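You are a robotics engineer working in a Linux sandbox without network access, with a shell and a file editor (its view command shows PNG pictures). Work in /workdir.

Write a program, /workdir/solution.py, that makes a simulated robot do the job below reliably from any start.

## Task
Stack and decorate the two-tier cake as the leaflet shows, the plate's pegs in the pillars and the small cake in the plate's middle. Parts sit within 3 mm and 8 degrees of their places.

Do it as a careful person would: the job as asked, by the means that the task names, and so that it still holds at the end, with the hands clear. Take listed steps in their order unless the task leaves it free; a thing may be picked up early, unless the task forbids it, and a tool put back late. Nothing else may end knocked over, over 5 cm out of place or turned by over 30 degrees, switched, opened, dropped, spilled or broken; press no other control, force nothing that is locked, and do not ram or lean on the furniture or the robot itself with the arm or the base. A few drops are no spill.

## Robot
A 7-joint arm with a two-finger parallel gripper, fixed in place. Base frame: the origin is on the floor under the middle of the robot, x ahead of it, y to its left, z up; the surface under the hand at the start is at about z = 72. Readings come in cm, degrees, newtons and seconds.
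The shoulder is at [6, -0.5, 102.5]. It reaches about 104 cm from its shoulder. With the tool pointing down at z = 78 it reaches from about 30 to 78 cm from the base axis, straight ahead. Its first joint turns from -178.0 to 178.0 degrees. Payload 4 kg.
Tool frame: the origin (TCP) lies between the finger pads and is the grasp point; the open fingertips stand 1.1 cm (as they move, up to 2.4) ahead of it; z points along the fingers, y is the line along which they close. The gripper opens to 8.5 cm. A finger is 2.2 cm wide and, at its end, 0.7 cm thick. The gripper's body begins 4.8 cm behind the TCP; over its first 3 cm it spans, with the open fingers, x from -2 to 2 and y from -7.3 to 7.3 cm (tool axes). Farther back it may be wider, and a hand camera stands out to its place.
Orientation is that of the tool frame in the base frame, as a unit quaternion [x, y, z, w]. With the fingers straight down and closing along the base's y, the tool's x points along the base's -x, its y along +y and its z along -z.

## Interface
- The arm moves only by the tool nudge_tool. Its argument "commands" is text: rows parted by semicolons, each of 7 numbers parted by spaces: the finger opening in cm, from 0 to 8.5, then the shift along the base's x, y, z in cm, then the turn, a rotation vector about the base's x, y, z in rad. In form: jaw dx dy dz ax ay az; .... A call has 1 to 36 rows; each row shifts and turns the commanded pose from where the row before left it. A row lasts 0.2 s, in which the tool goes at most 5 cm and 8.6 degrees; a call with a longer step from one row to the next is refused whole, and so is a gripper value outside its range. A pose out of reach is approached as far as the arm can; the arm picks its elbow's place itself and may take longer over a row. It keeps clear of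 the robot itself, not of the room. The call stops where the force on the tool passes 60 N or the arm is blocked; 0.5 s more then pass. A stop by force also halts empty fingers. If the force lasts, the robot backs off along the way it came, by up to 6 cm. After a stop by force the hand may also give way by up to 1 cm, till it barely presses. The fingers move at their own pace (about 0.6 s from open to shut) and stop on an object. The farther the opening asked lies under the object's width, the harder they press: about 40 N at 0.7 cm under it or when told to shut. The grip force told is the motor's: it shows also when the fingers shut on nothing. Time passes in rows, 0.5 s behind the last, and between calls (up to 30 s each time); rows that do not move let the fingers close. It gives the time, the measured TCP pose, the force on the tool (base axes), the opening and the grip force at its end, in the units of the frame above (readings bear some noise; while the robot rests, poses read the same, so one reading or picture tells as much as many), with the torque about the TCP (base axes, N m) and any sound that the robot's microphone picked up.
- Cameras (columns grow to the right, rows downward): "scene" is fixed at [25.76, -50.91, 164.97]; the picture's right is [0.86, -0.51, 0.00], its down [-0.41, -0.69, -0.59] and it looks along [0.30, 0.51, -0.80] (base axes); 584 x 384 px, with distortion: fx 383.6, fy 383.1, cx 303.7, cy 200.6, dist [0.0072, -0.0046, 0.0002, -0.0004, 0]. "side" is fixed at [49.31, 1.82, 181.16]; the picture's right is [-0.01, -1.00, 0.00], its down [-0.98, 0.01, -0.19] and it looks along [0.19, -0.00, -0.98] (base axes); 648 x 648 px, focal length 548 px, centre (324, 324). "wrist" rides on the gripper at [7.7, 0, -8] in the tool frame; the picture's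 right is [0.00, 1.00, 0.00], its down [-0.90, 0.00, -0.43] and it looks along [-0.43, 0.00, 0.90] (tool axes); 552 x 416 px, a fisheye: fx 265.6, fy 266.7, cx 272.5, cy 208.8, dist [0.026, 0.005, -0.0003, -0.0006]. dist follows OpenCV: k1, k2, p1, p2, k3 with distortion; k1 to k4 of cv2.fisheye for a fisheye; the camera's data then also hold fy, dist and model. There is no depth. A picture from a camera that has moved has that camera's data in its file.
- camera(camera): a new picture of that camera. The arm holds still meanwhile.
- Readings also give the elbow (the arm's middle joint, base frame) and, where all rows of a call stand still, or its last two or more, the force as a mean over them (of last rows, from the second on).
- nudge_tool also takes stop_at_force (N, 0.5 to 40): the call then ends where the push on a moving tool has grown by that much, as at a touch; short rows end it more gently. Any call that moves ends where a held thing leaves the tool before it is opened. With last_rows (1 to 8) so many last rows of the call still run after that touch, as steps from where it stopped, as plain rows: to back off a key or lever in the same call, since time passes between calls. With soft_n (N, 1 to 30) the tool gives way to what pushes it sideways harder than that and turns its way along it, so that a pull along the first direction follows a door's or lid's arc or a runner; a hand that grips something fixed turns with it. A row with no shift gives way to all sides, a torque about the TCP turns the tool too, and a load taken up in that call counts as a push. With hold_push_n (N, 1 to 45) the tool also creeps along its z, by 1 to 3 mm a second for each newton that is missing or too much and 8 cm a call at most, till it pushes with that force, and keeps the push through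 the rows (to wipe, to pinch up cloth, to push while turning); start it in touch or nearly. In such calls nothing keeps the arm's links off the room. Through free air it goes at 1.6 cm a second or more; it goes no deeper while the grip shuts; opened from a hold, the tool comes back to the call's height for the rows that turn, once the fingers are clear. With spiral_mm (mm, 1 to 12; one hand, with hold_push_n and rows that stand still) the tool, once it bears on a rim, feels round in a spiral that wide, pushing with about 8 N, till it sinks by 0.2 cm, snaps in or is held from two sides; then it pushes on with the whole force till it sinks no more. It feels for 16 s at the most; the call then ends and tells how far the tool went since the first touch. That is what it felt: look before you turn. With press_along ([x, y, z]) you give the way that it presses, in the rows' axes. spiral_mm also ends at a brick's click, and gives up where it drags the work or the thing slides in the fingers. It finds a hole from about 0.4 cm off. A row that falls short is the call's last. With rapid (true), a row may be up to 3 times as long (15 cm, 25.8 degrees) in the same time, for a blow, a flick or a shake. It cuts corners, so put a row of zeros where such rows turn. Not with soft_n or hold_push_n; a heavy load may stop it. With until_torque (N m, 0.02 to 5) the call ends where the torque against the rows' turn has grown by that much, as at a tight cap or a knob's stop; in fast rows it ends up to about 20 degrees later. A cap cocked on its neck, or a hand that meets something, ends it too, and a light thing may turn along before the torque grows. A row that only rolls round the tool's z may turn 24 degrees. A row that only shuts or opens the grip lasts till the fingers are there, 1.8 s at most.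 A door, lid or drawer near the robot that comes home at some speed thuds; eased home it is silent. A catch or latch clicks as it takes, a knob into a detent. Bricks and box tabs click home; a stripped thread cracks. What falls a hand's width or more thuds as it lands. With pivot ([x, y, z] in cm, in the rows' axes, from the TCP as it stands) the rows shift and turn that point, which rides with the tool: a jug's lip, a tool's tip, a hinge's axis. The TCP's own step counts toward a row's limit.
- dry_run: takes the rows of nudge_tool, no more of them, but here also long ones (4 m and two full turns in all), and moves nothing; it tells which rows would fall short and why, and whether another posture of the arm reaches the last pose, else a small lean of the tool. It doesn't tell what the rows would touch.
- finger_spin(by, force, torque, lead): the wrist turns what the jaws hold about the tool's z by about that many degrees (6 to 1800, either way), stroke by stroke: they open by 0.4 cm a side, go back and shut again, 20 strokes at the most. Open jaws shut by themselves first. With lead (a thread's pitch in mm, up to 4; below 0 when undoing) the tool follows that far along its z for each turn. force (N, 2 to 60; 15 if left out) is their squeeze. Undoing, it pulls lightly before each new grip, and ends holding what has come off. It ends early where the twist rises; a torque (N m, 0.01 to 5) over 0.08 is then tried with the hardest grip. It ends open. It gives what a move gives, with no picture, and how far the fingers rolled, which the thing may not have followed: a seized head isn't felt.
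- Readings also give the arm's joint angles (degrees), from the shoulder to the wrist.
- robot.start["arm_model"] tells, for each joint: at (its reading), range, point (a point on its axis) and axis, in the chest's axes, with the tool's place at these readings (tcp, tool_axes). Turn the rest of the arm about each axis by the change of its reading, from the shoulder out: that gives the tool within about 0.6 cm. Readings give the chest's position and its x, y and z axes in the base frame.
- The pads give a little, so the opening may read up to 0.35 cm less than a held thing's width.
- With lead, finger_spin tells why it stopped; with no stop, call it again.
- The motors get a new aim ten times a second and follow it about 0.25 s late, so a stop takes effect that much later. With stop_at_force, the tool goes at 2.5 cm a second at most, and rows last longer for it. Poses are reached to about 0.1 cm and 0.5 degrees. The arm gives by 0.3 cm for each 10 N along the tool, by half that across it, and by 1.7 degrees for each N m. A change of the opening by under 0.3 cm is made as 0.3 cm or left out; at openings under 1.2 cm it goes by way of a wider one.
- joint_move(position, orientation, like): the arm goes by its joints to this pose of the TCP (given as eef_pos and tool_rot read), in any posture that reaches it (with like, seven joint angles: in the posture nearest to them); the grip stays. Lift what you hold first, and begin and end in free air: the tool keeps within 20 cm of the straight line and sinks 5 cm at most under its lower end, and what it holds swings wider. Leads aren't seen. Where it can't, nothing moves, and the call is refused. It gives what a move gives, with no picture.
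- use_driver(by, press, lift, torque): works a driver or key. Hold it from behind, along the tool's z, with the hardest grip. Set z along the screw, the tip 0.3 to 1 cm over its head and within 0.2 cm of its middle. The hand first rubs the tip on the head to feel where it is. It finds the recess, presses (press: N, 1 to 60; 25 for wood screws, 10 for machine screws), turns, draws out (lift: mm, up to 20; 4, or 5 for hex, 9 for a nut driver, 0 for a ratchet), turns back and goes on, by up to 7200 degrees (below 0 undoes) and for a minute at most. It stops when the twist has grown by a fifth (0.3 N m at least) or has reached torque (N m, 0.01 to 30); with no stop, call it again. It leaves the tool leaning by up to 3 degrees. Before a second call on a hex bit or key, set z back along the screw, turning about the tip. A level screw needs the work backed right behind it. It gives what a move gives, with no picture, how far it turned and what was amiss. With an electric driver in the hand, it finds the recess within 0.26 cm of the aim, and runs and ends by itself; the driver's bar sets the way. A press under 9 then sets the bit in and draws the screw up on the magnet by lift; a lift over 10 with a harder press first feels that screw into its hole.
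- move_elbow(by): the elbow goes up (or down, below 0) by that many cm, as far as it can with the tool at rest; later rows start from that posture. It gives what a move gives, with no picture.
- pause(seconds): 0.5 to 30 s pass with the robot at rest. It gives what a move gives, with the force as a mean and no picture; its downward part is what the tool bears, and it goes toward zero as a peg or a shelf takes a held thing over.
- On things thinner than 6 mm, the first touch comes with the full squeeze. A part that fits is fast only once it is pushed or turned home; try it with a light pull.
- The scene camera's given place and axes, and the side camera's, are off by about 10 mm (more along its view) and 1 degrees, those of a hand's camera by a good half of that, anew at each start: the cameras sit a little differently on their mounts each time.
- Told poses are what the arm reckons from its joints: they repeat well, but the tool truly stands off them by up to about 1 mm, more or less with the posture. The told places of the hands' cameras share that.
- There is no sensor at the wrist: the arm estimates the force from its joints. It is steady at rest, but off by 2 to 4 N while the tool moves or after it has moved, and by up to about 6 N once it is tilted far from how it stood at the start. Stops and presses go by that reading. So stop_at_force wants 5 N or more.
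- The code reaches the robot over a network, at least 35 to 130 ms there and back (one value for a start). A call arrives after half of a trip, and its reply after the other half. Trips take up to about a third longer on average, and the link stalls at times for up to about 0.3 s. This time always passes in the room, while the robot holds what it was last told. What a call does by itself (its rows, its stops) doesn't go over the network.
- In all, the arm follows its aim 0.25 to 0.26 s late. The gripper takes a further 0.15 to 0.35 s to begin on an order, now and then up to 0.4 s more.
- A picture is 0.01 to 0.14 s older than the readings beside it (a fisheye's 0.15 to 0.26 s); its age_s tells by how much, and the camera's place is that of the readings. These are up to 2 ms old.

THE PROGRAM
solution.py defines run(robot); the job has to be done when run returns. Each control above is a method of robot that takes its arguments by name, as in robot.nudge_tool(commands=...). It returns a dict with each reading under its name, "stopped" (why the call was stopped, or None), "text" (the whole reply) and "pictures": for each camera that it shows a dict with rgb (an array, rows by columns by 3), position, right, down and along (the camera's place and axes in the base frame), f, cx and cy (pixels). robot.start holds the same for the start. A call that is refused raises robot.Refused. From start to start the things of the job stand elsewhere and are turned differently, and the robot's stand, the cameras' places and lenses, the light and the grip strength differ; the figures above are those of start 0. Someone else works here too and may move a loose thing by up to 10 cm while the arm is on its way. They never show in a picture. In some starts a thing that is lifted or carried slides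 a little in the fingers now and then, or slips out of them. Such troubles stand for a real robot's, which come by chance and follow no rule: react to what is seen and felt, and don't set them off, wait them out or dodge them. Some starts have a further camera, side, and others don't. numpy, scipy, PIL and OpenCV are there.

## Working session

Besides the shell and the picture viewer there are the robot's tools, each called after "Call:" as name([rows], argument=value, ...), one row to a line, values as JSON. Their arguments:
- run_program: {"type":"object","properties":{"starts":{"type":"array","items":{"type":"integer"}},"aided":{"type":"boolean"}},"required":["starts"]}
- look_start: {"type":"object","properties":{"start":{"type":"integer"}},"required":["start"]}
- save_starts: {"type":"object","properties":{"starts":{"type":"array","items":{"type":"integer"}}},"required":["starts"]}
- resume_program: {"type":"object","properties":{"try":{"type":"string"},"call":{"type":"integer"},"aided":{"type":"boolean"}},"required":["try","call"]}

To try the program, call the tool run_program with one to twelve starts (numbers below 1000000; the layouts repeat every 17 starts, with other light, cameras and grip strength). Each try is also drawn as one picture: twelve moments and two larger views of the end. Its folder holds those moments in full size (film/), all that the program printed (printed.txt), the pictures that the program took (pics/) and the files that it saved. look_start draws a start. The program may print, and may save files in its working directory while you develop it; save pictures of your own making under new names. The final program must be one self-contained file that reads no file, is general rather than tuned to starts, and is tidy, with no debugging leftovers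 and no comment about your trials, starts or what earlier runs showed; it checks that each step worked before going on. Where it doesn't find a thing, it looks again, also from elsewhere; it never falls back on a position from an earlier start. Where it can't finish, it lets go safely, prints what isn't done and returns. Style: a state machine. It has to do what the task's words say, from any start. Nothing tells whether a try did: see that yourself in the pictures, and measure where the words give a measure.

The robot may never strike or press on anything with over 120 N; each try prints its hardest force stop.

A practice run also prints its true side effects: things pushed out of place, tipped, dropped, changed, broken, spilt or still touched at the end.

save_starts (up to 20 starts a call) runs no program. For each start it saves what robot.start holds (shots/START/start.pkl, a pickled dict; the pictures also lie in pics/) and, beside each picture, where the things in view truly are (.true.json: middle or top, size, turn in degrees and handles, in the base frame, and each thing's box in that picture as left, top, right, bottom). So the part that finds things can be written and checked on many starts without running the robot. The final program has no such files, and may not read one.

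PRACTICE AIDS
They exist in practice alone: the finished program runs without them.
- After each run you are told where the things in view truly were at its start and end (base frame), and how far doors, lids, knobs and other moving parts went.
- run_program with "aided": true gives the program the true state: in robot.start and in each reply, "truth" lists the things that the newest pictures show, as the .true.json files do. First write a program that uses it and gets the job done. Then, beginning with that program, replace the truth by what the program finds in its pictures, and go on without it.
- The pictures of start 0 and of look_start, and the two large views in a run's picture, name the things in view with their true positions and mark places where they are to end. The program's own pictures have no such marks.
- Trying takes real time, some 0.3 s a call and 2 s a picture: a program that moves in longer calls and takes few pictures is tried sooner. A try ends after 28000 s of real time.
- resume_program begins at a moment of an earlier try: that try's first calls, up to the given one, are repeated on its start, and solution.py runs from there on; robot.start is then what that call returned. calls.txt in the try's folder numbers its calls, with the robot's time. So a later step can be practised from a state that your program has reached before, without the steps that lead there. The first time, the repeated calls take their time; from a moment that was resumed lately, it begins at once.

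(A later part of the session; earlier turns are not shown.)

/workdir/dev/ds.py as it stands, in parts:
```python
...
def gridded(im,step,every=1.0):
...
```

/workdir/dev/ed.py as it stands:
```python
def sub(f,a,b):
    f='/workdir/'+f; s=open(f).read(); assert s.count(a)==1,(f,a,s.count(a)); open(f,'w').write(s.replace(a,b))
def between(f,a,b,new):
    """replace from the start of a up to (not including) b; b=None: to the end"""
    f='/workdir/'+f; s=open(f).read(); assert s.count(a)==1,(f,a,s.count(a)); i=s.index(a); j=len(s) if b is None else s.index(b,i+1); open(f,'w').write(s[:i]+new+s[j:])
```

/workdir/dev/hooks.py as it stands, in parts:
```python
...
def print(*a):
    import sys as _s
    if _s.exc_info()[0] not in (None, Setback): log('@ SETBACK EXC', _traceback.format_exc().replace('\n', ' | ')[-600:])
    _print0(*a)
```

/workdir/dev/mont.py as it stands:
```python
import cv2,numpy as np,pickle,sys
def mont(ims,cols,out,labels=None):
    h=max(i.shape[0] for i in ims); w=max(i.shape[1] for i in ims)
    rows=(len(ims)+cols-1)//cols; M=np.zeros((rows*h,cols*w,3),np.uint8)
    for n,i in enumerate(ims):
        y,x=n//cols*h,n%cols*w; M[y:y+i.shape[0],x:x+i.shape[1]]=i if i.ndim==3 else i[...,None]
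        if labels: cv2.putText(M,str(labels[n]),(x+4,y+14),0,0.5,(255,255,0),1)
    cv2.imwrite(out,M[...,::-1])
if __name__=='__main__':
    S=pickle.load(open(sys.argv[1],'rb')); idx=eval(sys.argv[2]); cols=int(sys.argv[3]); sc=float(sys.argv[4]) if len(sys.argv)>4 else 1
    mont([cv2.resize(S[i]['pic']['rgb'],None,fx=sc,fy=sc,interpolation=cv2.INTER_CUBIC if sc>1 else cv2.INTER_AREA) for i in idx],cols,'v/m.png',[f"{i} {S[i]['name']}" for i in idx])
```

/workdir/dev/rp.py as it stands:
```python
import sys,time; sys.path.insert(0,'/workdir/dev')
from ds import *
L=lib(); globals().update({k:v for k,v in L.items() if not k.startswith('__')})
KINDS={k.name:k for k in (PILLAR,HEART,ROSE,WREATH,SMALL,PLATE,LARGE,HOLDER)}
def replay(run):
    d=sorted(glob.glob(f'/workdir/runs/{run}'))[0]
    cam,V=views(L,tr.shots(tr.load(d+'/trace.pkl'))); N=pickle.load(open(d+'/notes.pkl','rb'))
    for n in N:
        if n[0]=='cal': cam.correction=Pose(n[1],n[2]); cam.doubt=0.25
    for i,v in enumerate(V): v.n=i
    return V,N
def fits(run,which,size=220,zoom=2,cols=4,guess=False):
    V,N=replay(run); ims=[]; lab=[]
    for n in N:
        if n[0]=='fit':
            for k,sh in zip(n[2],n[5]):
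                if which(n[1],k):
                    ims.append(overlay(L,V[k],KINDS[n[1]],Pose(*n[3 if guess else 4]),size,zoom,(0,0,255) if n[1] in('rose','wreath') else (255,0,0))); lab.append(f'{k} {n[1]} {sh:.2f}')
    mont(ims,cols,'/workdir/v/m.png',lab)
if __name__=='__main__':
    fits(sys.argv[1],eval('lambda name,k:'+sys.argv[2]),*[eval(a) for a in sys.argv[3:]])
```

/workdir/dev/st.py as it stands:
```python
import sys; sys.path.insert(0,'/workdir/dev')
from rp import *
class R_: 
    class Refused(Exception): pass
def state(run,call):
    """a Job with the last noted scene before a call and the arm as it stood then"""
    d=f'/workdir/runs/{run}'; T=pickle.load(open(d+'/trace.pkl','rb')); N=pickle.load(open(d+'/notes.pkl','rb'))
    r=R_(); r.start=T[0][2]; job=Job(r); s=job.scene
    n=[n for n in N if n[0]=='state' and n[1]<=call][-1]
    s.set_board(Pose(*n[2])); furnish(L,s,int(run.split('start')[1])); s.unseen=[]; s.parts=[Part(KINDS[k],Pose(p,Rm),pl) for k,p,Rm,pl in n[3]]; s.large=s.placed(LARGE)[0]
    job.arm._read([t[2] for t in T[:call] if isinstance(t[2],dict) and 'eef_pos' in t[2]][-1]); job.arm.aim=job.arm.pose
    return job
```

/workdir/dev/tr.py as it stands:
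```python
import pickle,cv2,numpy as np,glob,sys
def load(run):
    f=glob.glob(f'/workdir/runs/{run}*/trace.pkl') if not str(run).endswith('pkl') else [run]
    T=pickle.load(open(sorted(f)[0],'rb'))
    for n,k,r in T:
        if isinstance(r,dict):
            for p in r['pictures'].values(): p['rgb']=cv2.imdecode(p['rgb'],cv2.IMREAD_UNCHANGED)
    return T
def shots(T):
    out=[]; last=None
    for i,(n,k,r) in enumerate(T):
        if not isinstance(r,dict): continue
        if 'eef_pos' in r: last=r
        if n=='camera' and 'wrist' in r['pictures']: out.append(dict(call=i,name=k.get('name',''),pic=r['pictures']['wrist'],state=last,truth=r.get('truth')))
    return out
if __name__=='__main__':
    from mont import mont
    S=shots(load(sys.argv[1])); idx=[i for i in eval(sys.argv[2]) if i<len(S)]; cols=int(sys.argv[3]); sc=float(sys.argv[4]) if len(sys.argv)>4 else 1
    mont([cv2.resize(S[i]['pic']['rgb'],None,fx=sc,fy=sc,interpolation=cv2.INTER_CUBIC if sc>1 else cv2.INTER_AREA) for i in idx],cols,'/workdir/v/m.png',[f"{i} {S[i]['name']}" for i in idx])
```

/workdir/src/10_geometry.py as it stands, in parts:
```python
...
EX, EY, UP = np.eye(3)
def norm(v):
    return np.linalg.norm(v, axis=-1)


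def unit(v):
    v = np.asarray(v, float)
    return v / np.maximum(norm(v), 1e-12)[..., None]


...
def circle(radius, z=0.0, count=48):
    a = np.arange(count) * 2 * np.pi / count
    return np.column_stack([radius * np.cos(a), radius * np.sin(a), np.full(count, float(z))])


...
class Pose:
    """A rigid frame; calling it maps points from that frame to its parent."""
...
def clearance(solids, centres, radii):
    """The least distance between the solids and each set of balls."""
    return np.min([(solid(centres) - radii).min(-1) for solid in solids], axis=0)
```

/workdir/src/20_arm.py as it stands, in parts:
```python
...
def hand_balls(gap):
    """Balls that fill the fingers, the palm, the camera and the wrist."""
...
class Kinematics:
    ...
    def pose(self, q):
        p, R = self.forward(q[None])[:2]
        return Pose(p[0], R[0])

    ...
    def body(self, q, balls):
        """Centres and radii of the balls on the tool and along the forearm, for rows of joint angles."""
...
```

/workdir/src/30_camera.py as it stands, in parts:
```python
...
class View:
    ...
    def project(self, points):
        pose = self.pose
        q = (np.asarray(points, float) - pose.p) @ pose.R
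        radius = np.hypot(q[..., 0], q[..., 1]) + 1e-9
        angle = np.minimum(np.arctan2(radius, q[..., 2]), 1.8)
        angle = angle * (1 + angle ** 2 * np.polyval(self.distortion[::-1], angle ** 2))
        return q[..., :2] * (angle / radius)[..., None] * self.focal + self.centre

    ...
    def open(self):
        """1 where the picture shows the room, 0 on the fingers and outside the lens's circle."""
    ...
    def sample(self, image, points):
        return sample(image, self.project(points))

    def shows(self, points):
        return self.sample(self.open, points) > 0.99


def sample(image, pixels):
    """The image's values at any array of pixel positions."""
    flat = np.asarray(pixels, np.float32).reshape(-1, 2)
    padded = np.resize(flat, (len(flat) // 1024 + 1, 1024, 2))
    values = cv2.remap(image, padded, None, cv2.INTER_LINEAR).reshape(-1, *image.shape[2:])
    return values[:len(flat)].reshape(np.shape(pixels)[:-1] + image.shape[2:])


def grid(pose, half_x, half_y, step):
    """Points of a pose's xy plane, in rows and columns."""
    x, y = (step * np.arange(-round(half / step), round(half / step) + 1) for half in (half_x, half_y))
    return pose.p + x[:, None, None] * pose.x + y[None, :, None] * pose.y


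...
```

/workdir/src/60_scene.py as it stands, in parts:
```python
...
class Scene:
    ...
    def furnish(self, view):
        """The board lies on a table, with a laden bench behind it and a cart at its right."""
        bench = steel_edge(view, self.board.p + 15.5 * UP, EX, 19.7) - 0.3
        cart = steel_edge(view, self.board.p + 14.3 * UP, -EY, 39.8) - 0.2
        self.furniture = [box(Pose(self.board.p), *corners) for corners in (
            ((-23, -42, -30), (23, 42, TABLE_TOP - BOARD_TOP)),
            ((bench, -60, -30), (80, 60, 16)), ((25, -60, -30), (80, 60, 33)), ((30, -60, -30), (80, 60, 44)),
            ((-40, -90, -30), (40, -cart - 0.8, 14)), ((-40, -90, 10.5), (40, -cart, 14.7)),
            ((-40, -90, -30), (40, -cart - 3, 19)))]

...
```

View /workdir/start0/pics/000_scene.png

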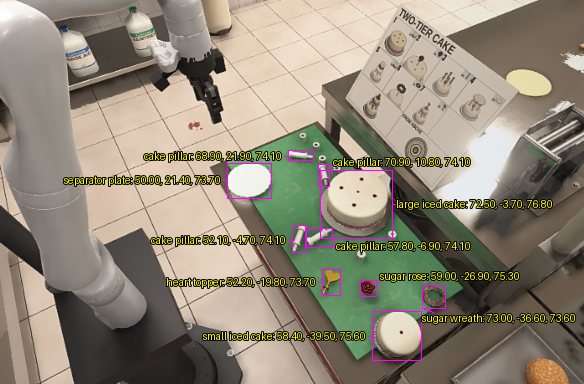

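View /workdir/runs/044_start61/film.png

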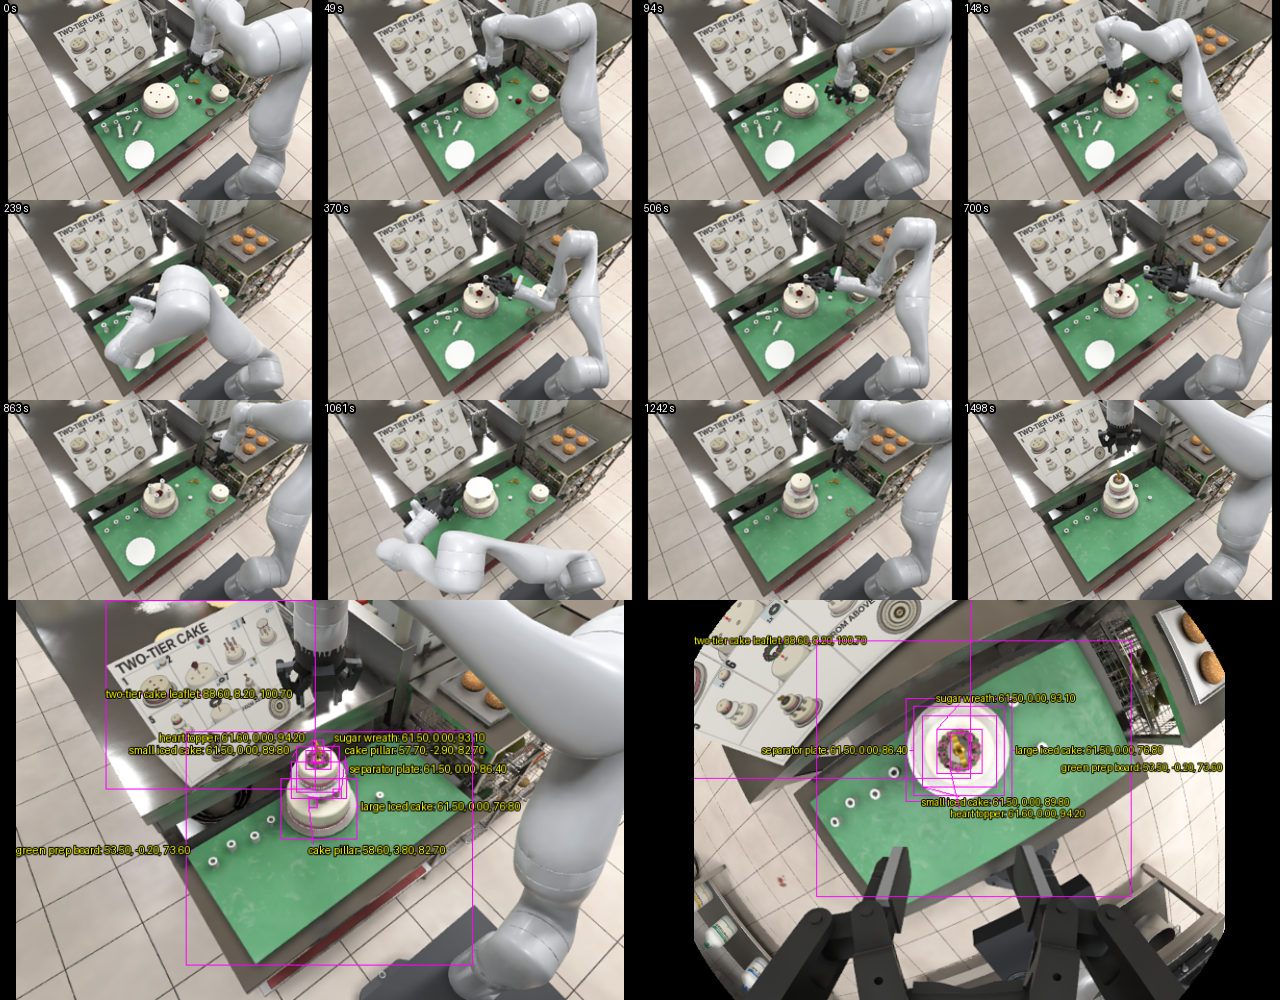

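```bash
cd /workdir && python3 dev/tr.py 044_start61 "[70,91,93,94,0,1]" 3 0.9; cat dev/ds.py | head -60
```

```text
import sys,glob,pickle,os; sys.path.insert(0,'/workdir/dev')
import numpy as np, cv2
import tr
from mont import mont
np.set_printoptions(precision=2, suppress=True, linewidth=200)
RUNS=sorted(glob.glob('/workdir/runs/02[45]_start*'),key=lambda r:int(r.split('start')[1])%17)
def lib(extra=()):
    import types; m=types.ModuleType('sol'); sys.modules['sol']=m; ns=m.__dict__
    for f in sorted(glob.glob('/workdir/src/*.py')): exec(compile(open(f).read(),f,'exec'),ns)
    return ns
def data(i):
    f=f'/workdir/dev/cache{i}.pkl'
    if not os.path.exists(f): pickle.dump(tr.shots(tr.load(RUNS[i]+'/trace.pkl')),open(f,'wb'))
    return pickle.load(open(f,'rb'))
def views(L,S,cam=None):
    cam=cam or L['Camera'](None); out=[]
    for s in S:
        st=s['state']; v=L['View'](s['pic'],L['Pose'](st['eef_pos'],L['Rotation'].from_quat(st['tool_rot']).as_matrix()),st['finger_gap'],cam)
        v.name=s['name']; v.truth=s['truth']; v.raw=s['pic']['rgb']; out.append(v)
    return cam,out
def truth(V,name):
    return [x for x in (V.truth or []) if x['name']==name]
def calviews(L,i):
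    cam,V=views(L,data(i)); x=pickle.load(open('/workdir/dev/cal2.pkl','rb'))[i]
    cam.correction=L['Pose'](x[:3],L['Rotation'].from_rotvec(x[3:6]).as_matrix()); cam.doubt=0.25
    return cam,V
def nearest_truth(v,name):
    t=truth(v,name); a=v.tool(np.array([7.7,0,-8])); d=v.tool.R@np.array([-np.sin(.244),0,np.cos(.244)])
    return min(t,key=lambda x:np.linalg.norm(np.cross(x['centre']-a,d))) if t else None
def gridded(im,step,every=1.0):
    im=np.ascontiguousarray(np.clip(im,0,255).astype(np.uint8)); h,w=im.shape[:2]
    for k in np.arange(-20,21):
        for ax,n in((0,h),(1,w)):
            p=int(round((n-1)/2+k*every/step))
            if 0<=p<n:
                if ax==0: im[p,::4]=(255,0,0) if k==0 else (0,0,255)
                else: im[::4,p]=(255,0,0) if k==0 else (0,0,255)
    return im
KN={'cake pillar':'PILLAR','heart topper':'HEART','sugar rose':'ROSE','sugar wreath':'WREATH','small iced cake':'SMALL','separator plate':'PLATE','large iced cake':'LARGE'}
def truepose(L,t):
    R=L['spin']([0,0,1],t['yaw'])@L['spin']([1,0,0],t['tilt'])
    if t['name']=='heart topper' and t['tilt']>45: R=L['spin']([0,0,1],t['yaw'])@L['spin']([1,0,0],t['tilt'])
    return L['Pose'](np.array(t['centre'])-R[:,2]*t['size'][2]/2,R)
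def overlay(L,v,kind,pose,size=200,zoom=2,col=(255,0,0),base=None):
    u=v.project(kind.middle(pose)); M=np.array([[zoom,0,size*zoom/2-zoom*u[0]],[0,zoom,size*zoom/2-zoom*u[1]]])
    im=cv2.warpAffine(np.clip(v.rgb,0,255).astype(np.uint8),M,(int(size*zoom),int(size*zoom)),flags=cv2.INTER_CUBIC)
    for p in v.project(pose(L['outline'](v,kind.pieces,pose)[0]))@M[:,:2].T+M[:,2]: cv2.circle(im,tuple(int(round(x*16)) for x in p),14,col,-1,cv2.LINE_AA,4)
    return im

def furnish(L,s,k):
    old=L['steel_edge']; L['steel_edge']=lambda v,m,o,n:[(19.7,43.9),(21,41.5),(22.4,43.1),(19.9,44),(19.7,43.8),(19.7,40.2),(21.2,42.8),(19.7,43.1),(20.3,43.3),(19.7,44.4),(20.4,41.6),(19.7,43.4),(19.7,40.2),(20.4,41.5),(19.7,41),(19.7,44.3),(21.6,41.2)][k%17][int(n>30)]; s.furnish(None); L['steel_edge']=old
```

View /workdir/v/m.png

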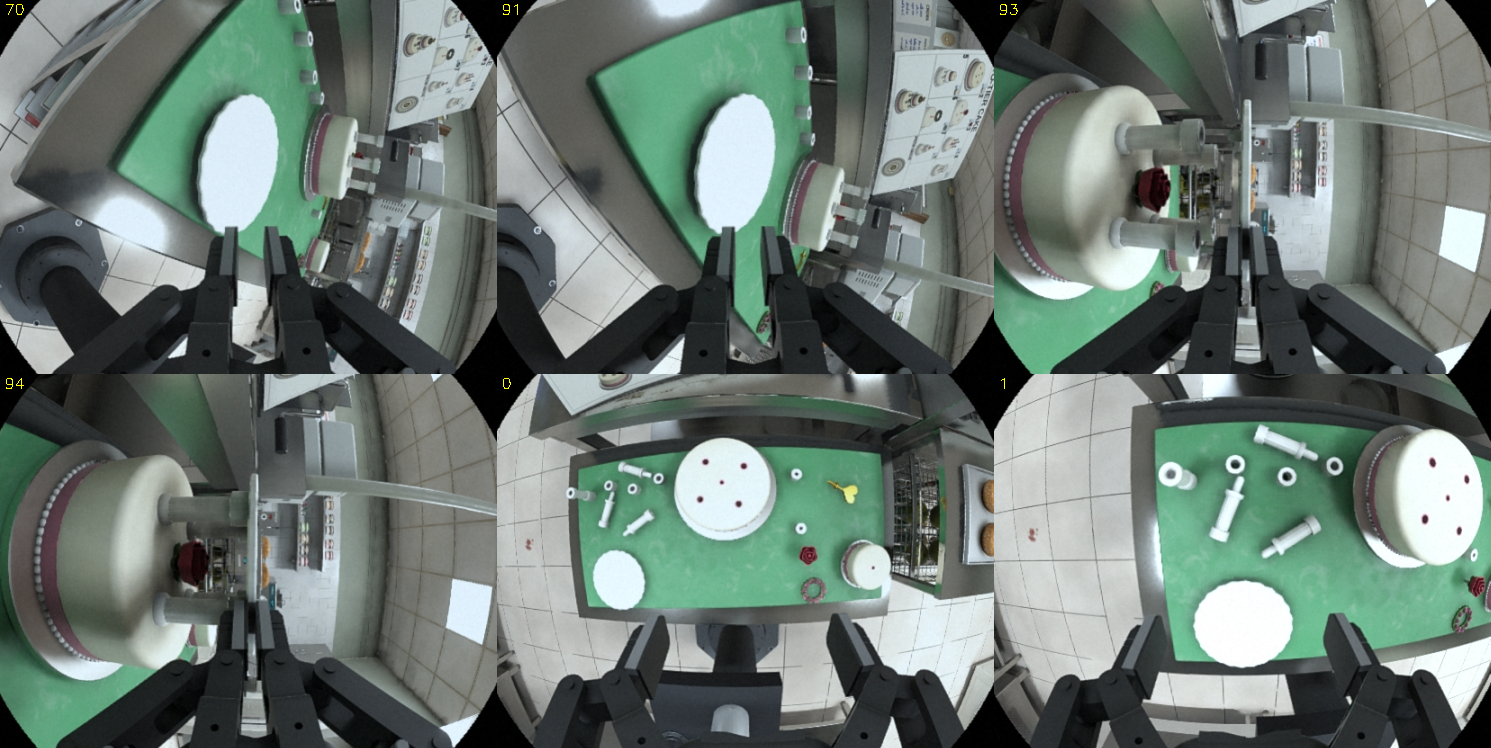

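```bash
cd /workdir && cat src/30_camera.py; grep -n "def steel_edge" -A22 src/*.py
```

```text
# ---------------------------------------------------------------------- the camera

BOARD_COLOUR = np.array([92, 140, 98], np.float32)


class View:
    """One picture of the wrist camera."""

    def __init__(self, picture, tool, gap, camera):
        self.rgb = camera.balanced(cv2.GaussianBlur(picture['rgb'].astype(np.float32), (0, 0), 0.5))
        self.told = Pose(picture['position'], np.column_stack([picture[k] for k in ('right', 'down', 'along')]))
        self.focal = np.array([picture['f'], picture['fy']])
        self.centre = np.array([picture['cx'], picture['cy']])
        self.distortion = np.array(picture['dist'], float)
        self.tool, self.gap, self.camera = tool, gap, camera
        self._open, self._shadings = None, {}

    @property
    def pose(self):
        return self.told * self.camera.correction

    def project(self, points):
        pose = self.pose
        q = (np.asarray(points, float) - pose.p) @ pose.R
        radius = np.hypot(q[..., 0], q[..., 1]) + 1e-9
        angle = np.minimum(np.arctan2(radius, q[..., 2]), 1.8)
        angle = angle * (1 + angle ** 2 * np.polyval(self.distortion[::-1], angle ** 2))
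        return q[..., :2] * (angle / radius)[..., None] * self.focal + self.centre

    @property
    def open(self):
        """1 where the picture shows the room, 0 on the fingers and outside the lens's circle."""
        if self._open is None or self._open[0] is not self.camera.correction:
            rows, columns = np.indices(self.rgb.shape[:2])
            mask = (np.hypot(columns - self.centre[0], rows - self.centre[1]) < 1.08 * self.focal[0]).astype(np.float32)
            balls = finger_balls(self.gap)
            centres = self.tool(balls[:, :3])
            radii = self.focal[0] * (balls[:, 3] + self.camera.doubt) / norm(centres - self.pose.p)
            for pixel, radius in zip(self.project(centres), radii):
                cv2.circle(mask, tuple(int(value) for value in pixel), int(radius), 0, -1)
            self._open = self.camera.correction, mask
        return self._open[1]

    def shading(self, colour):
        """How well each pixel matches a colour, from 0 to 1."""
        if colour not in self._shadings:
            self._shadings[colour] = colour(*cv2.split(self.rgb)).astype(np.float32)
        return self._shadings[colour]

    def sample(self, image, points):
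        return sample(image, self.project(points))

    def shows(self, points):
        return self.sample(self.open, points) > 0.99


def sample(image, pixels):
    """The image's values at any array of pixel positions."""
    flat = np.asarray(pixels, np.float32).reshape(-1, 2)
    padded = np.resize(flat, (len(flat) // 1024 + 1, 1024, 2))
    values = cv2.remap(image, padded, None, cv2.INTER_LINEAR).reshape(-1, *image.shape[2:])
    return values[:len(flat)].reshape(np.shape(pixels)[:-1] + image.shape[2:])


def grid(pose, half_x, half_y, step):
    """Points of a pose's xy plane, in rows and columns."""
    x, y = (step * np.arange(-round(half / step), round(half / step) + 1) for half in (half_x, half_y))
    return pose.p + x[:, None, None] * pose.x + y[None, :, None] * pose.y


class Camera:
    """Takes wrist pictures and knows how far the camera sits off its told place."""

    def __init__(self, arm):
        self.arm = arm
        self.correction = Pose()
        self.doubt = 0.8
        self.gain = np.ones(3, np.float32)

    def balanced(self, rgb):
        """The picture scaled so that the green board has its standard colour."""
        board = rgb[(rgb[..., 1] > 1.15 * rgb[..., 0]) & (rgb[..., 1] > 1.1 * rgb[..., 2]) & (rgb[..., 1] > 70)]
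        if len(board) > 8000:
            self.gain = BOARD_COLOUR / np.median(board, axis=0)
        return rgb * self.gain

    def look(self):
        self.arm.rest()
        picture = self.arm.robot.camera(camera='wrist')['pictures']['wrist']
        return View(picture, self.arm.pose, self.arm.gap, self)


def viewpoint(target, distance, azimuth, lean, sight=10.0):
    """The tool pose that shows a target from a distance, the camera on the tool's side at that azimuth.

    The tool leans by so many degrees towards the camera's side; the target lies sight degrees
    off the tool's z, seen from the camera.
    """
    R = axes(heading(azimuth, 90 - lean), heading(azimuth, -lean))
    seen = CAMERA_SEAT + distance * np.array([-math.sin(math.radians(sight)), 0, math.cos(math.radians(sight))])
    return Pose(target - R @ seen, R)
src/55_search.py:183:def steel_edge(view, middle, outward, nearest):
src/55_search.py-184-    """How far from a point a steel top at its height begins, by the green that its rim mirrors; else nearest."""
src/55_search.py-185-    distances = nearest + np.arange(0, 7, 0.1)
src/55_search.py-186-    points = middle + distances[:, None, None] * outward + np.arange(-10, 15, 0.5)[:, None] * np.cross(UP, outward)
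src/55_search.py-187-    green = (view.sample(view.shading(is_green), points) * view.shows(points)).mean(1)
src/55_search.py-188-    return distances[green > 0.12].max(initial=nearest)
```

```bash
cd /workdir && cat > /tmp/post.py <<'E'
import sys; sys.path.insert(0,'/workdir/dev')
from rp import *
ims=[];lab=[]
for run in sys.argv[1:]:
    V,N=replay(run); n=[n for n in N if n[0]=='state'][1]; B=Pose(*n[2])
    line=B.p+np.array([26,-37,0])+np.arange(16,70,3)[:,None]*UP
    sc=[(v.shows(line).mean()*1.0/ (1+0.0*norm(v.pose.p-line[5])),i) for i,v in enumerate(V)]
    best=max(sc)[1]; v=V[best]; im=np.ascontiguousarray(np.clip(v.rgb,0,255).astype(np.uint8))
    for p in v.project(line): cv2.circle(im,(int(p[0]),int(p[1])),2,(255,0,0),-1)
    for p in v.project(line+[0,10,0]): cv2.circle(im,(int(p[0]),int(p[1])),1,(0,0,255),-1)
    ims.append(cv2.resize(im,None,fx=.7,fy=.7,interpolation=cv2.INTER_AREA)); lab.append(f'{run[-2:]} cam {np.round(v.pose.p-B.p)}')
mont(ims,4,'/workdir/v/m.png',lab)
E
python3 /tmp/post.py 042_start5{1,2,3,4,5,6,7,8} 044_start{76,60,61,62,63,64,65,66}
```

```text
(no output)
```

View /workdir/v/m.png

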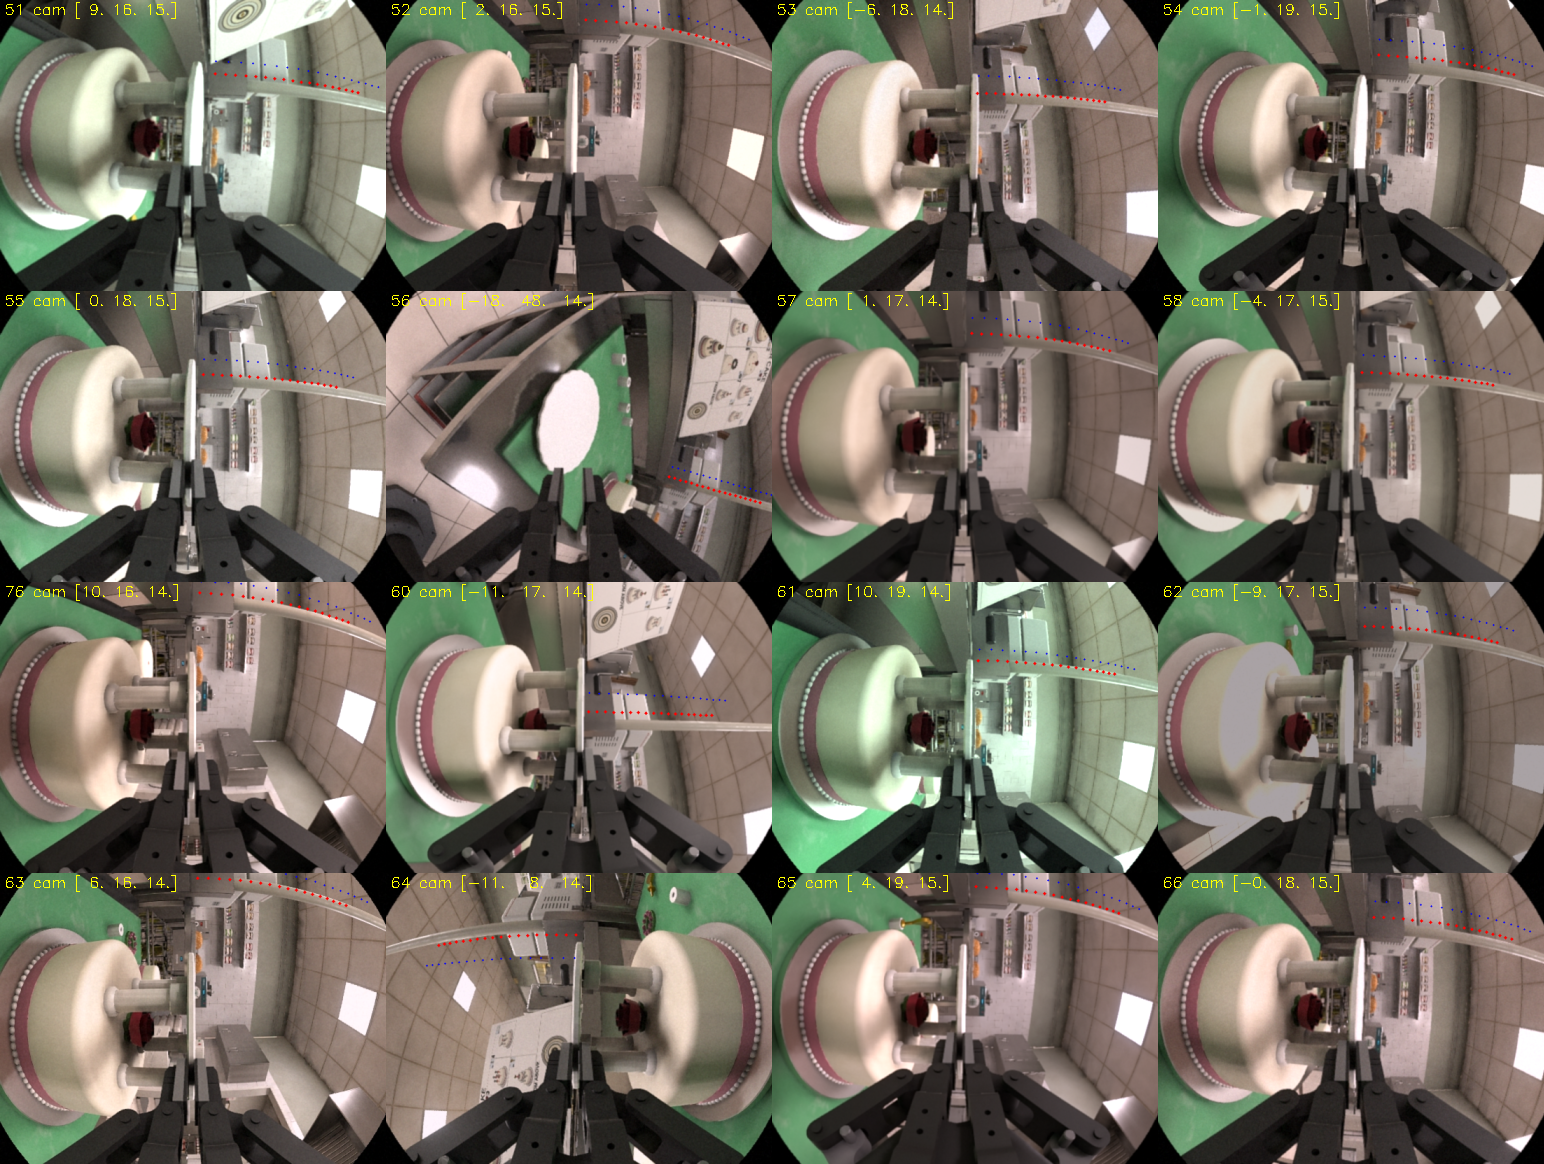

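```bash
cd /workdir && python3 - <<'E'
import sys; sys.path.insert(0,'dev')
from ed import *
sub('src/60_scene.py','''        """The board lies on a table, with a laden bench behind it and a cart at its right."""''','''        """The board lies on a table, with a cart at its right and, behind it, a laden bench with a corner post."""''')
sub('src/60_scene.py','''((30, -60, -30), (80, 60, 44)),
''','''((30, -60, -30), (80, 60, 200)),
            ((bench, -46, -30), (80, -30, 200)),
''')
E
cat > /tmp/post2.py <<'E'
import sys; sys.path.insert(0,'/workdir/dev')
from st import *
for run in sys.argv[1:]:
    d=f'/workdir/runs/{run}'; T=pickle.load(open(d+'/trace.pkl','rb'))
    job=state(run,len(T)-1); s=job.scene; arm=job.arm
    out=[]
    Q=[(i,t[0],np.radians(t[2]['joint angles']),t[2]['finger_gap']) for i,t in enumerate(T) if isinstance(t[2],dict) and 'eef_pos' in t[2]]
    for k in (3,4):
        c=[]
        for (i0,n0,q0,g0),(i,n,q,g) in zip(Q,Q[1:]):
            qq=np.linspace(q0,q,12) if n=='joint_move' else q[None]
            c.append((clearance([s.furniture[k]],*arm.kinematics.body(qq,hand_balls(g))).min(),i,n))
        c.sort(); out.append(' '.join(f'{x:.1f}@{i}{n[0]}' for x,i,n in c[:4]))
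    print(run,'| tall:',out[0],'| post:',out[1])
E
python3 /tmp/post2.py 042_start5{1,2,3,4,5,6,7,8} 044_start{76,60,61,62,63,64,65,66,67}; cat src/40_parts.py | head -50
```

```text
042_start51 | tall: 6.9@815j 7.0@813j 8.3@139j 8.5@158j | post: 2.0@735j 2.0@736n 2.0@737p 2.0@739j
042_start52 | tall: 7.8@245j 7.8@241n 7.8@242p 7.8@244n | post: 5.6@601n 5.6@599n 5.6@596p 5.6@600n
042_start53 | tall: 3.7@231j 4.1@230j 5.0@892j 6.2@893j | post: 2.4@748j 3.0@747j 3.2@891j 3.4@739n
042_start54 | tall: 13.0@427n 13.0@428p 13.0@430n 13.0@431j | post: 2.9@70j 3.0@71n 3.0@72p 3.4@74n
042_start55 | tall: 6.9@265j 7.5@266j 9.1@185j 10.1@183j | post: 1.0@753n 1.0@762n 1.0@754p 1.1@763n
042_start56 | tall: 10.3@141j 10.4@143j 10.5@285j 10.7@286j | post: 3.7@817j 3.7@818n 3.7@819p 3.7@821j
042_start57 | tall: -8.5@798j -8.3@799j 8.6@687j 8.7@141j | post: -0.4@141j 0.7@140j 3.2@691n 3.2@692j
042_start58 | tall: 10.6@702j 11.2@633j 11.3@634n 11.3@640n | post: 0.6@633j 0.7@634n 0.7@640n 0.7@632j
044_start76 | tall: 7.7@326j 7.9@318j 8.0@325j 8.3@319j | post: 0.8@672n 0.8@667n 0.9@668n 0.9@673n
044_start60 | tall: 7.1@251j 7.1@253j 10.7@660n 10.7@661j | post: 0.3@609n 0.3@610n 0.3@611n 0.3@615j
044_start61 | tall: 3.7@212j 4.3@213p 4.3@214j 4.8@211j | post: -6.0@212j -5.6@213p -5.6@214j -4.6@211j
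044_start62 | tall: 13.8@264j 13.8@265j 14.7@699j 15.4@67j | post: 4.3@699j 4.3@265j 5.1@696n 5.1@697p
044_start63 | tall: 9.0@214j 9.7@212j 11.5@252p 11.5@254n | post: 3.1@946n 3.1@947n 3.1@943p 3.1@942n
044_start64 | tall: 5.4@1047j 6.5@535j 6.5@536n 6.5@537p | post: -0.9@820j -0.1@745n -0.1@746j 0.2@742n
044_start65 | tall: 8.7@767j 8.7@768n 8.7@769p 8.7@771n | post: -0.0@694j -0.0@695n -0.0@696p -0.0@698n
044_start66 | tall: 8.6@386j 9.6@387j 11.1@309j 13.9@240j | post: 3.8@223j 4.0@224j 4.1@809j 4.2@759n
044_start67 | tall: 7.2@305j 7.3@310j 7.3@307p 7.3@309n | post: 1.2@663j 1.2@662n 1.2@659n 1.2@660p


# ---------------------------------------------------------------------- the parts

TABLE_TOP = 72.0
BOARD_TOP = 73.0
BOARD_HALF = np.array([17.0, 36.0])
HOLDER_PLACES = np.array([(-0.65, -15, 0), (10.35, -14.5, 0), (10.87, 13.5, 0),
                          (9.37, 19.5, 0), (10.87, 25.5, 0), (9.37, 31.5, 0)])
LARGE_HEIGHT = 7.72
HOLES = np.array([(0, 0, 0), (1, 1, 0), (-1, 1, 0), (-1, -1, 0), (1, -1, 0)]) * 3.4
SPIGOT = 2.0
PEG = 1.0

# Weights of red, green and blue that make a colour's edges stand out against the board; the strongest row counts.
WHITE = ((0.5, -0.68, 0.5),)
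RED = ((1, -1, 0),)
GOLD = ((0.56, -0.2, -0.25), (0.2, 0.78, -1.3))     # the second row is for gold that mirrors the board


def ramp(value, low, high):
    return np.clip((value - low) / (high - low), 0, 1)


def is_green(r, g, b):
    return ramp((g - np.maximum(r, b)) / (g + 20), 0.06, 0.16)


def is_pale(r, g, b):
    return (1 - is_green(r, g, b)) * ramp(np.minimum(np.minimum(r, g), b), 90, 130)


def is_red(r, g, b):
    return ramp((r - g) / (r + g + 30), 0.22, 0.34) * ramp(b - g, -25, -10)


def is_pink(r, g, b):
    return ramp((r - g) / (r + g + 30), 0.02, 0.12) * ramp(b - g, -15, 0)


def is_gold(r, g, b):
    glare = 0.8 * ramp(np.minimum(r, g), 150, 180) * (1 - is_green(r, g, b))
    return np.maximum(ramp((np.minimum(r, g) - b) / (r + 30), 0.1, 0.25), glare)


def lathe(*profile, count=24):
    """The corners of a round convex piece with these (radius, z) steps."""
    return np.vstack([circle(radius, z, count) for radius, z in profile])
```

```bash
cd /workdir && cat > /tmp/post3.py <<'E'
import sys; sys.path.insert(0,'/workdir/dev')
from rp import *
ims=[];lab=[]
for run in sys.argv[1:]:
    V,N=replay(run); n=[n for n in N if n[0]=='state'][1]; B=Pose(*n[2])
    foot=B.p+np.array([23,-36,15.5]); G=grid(Pose(foot,np.diag([-1,-1,1.])),12,12,0.07)
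    sc=sorted([(v.shows(G[::20,::20]).mean()*unit(v.pose.p-foot)[2]/norm(v.pose.p-foot),i) for i,v in enumerate(V)])[::-1]
    v=V[sc[0][1]]; im=gridded(v.sample(v.rgb,G)*1.4,0.07,5)
    ims.append(im); lab.append(f'{run[-2:]} {np.round(v.pose.p-B.p)}')
mont(ims,4,'/workdir/v/m.png',lab)
E
python3 /tmp/post3.py 042_start5{1,2,3,4,5,6,7,8} 044_start{76,60,61,62,63,64,65,66}
```

```text
(no output)
```

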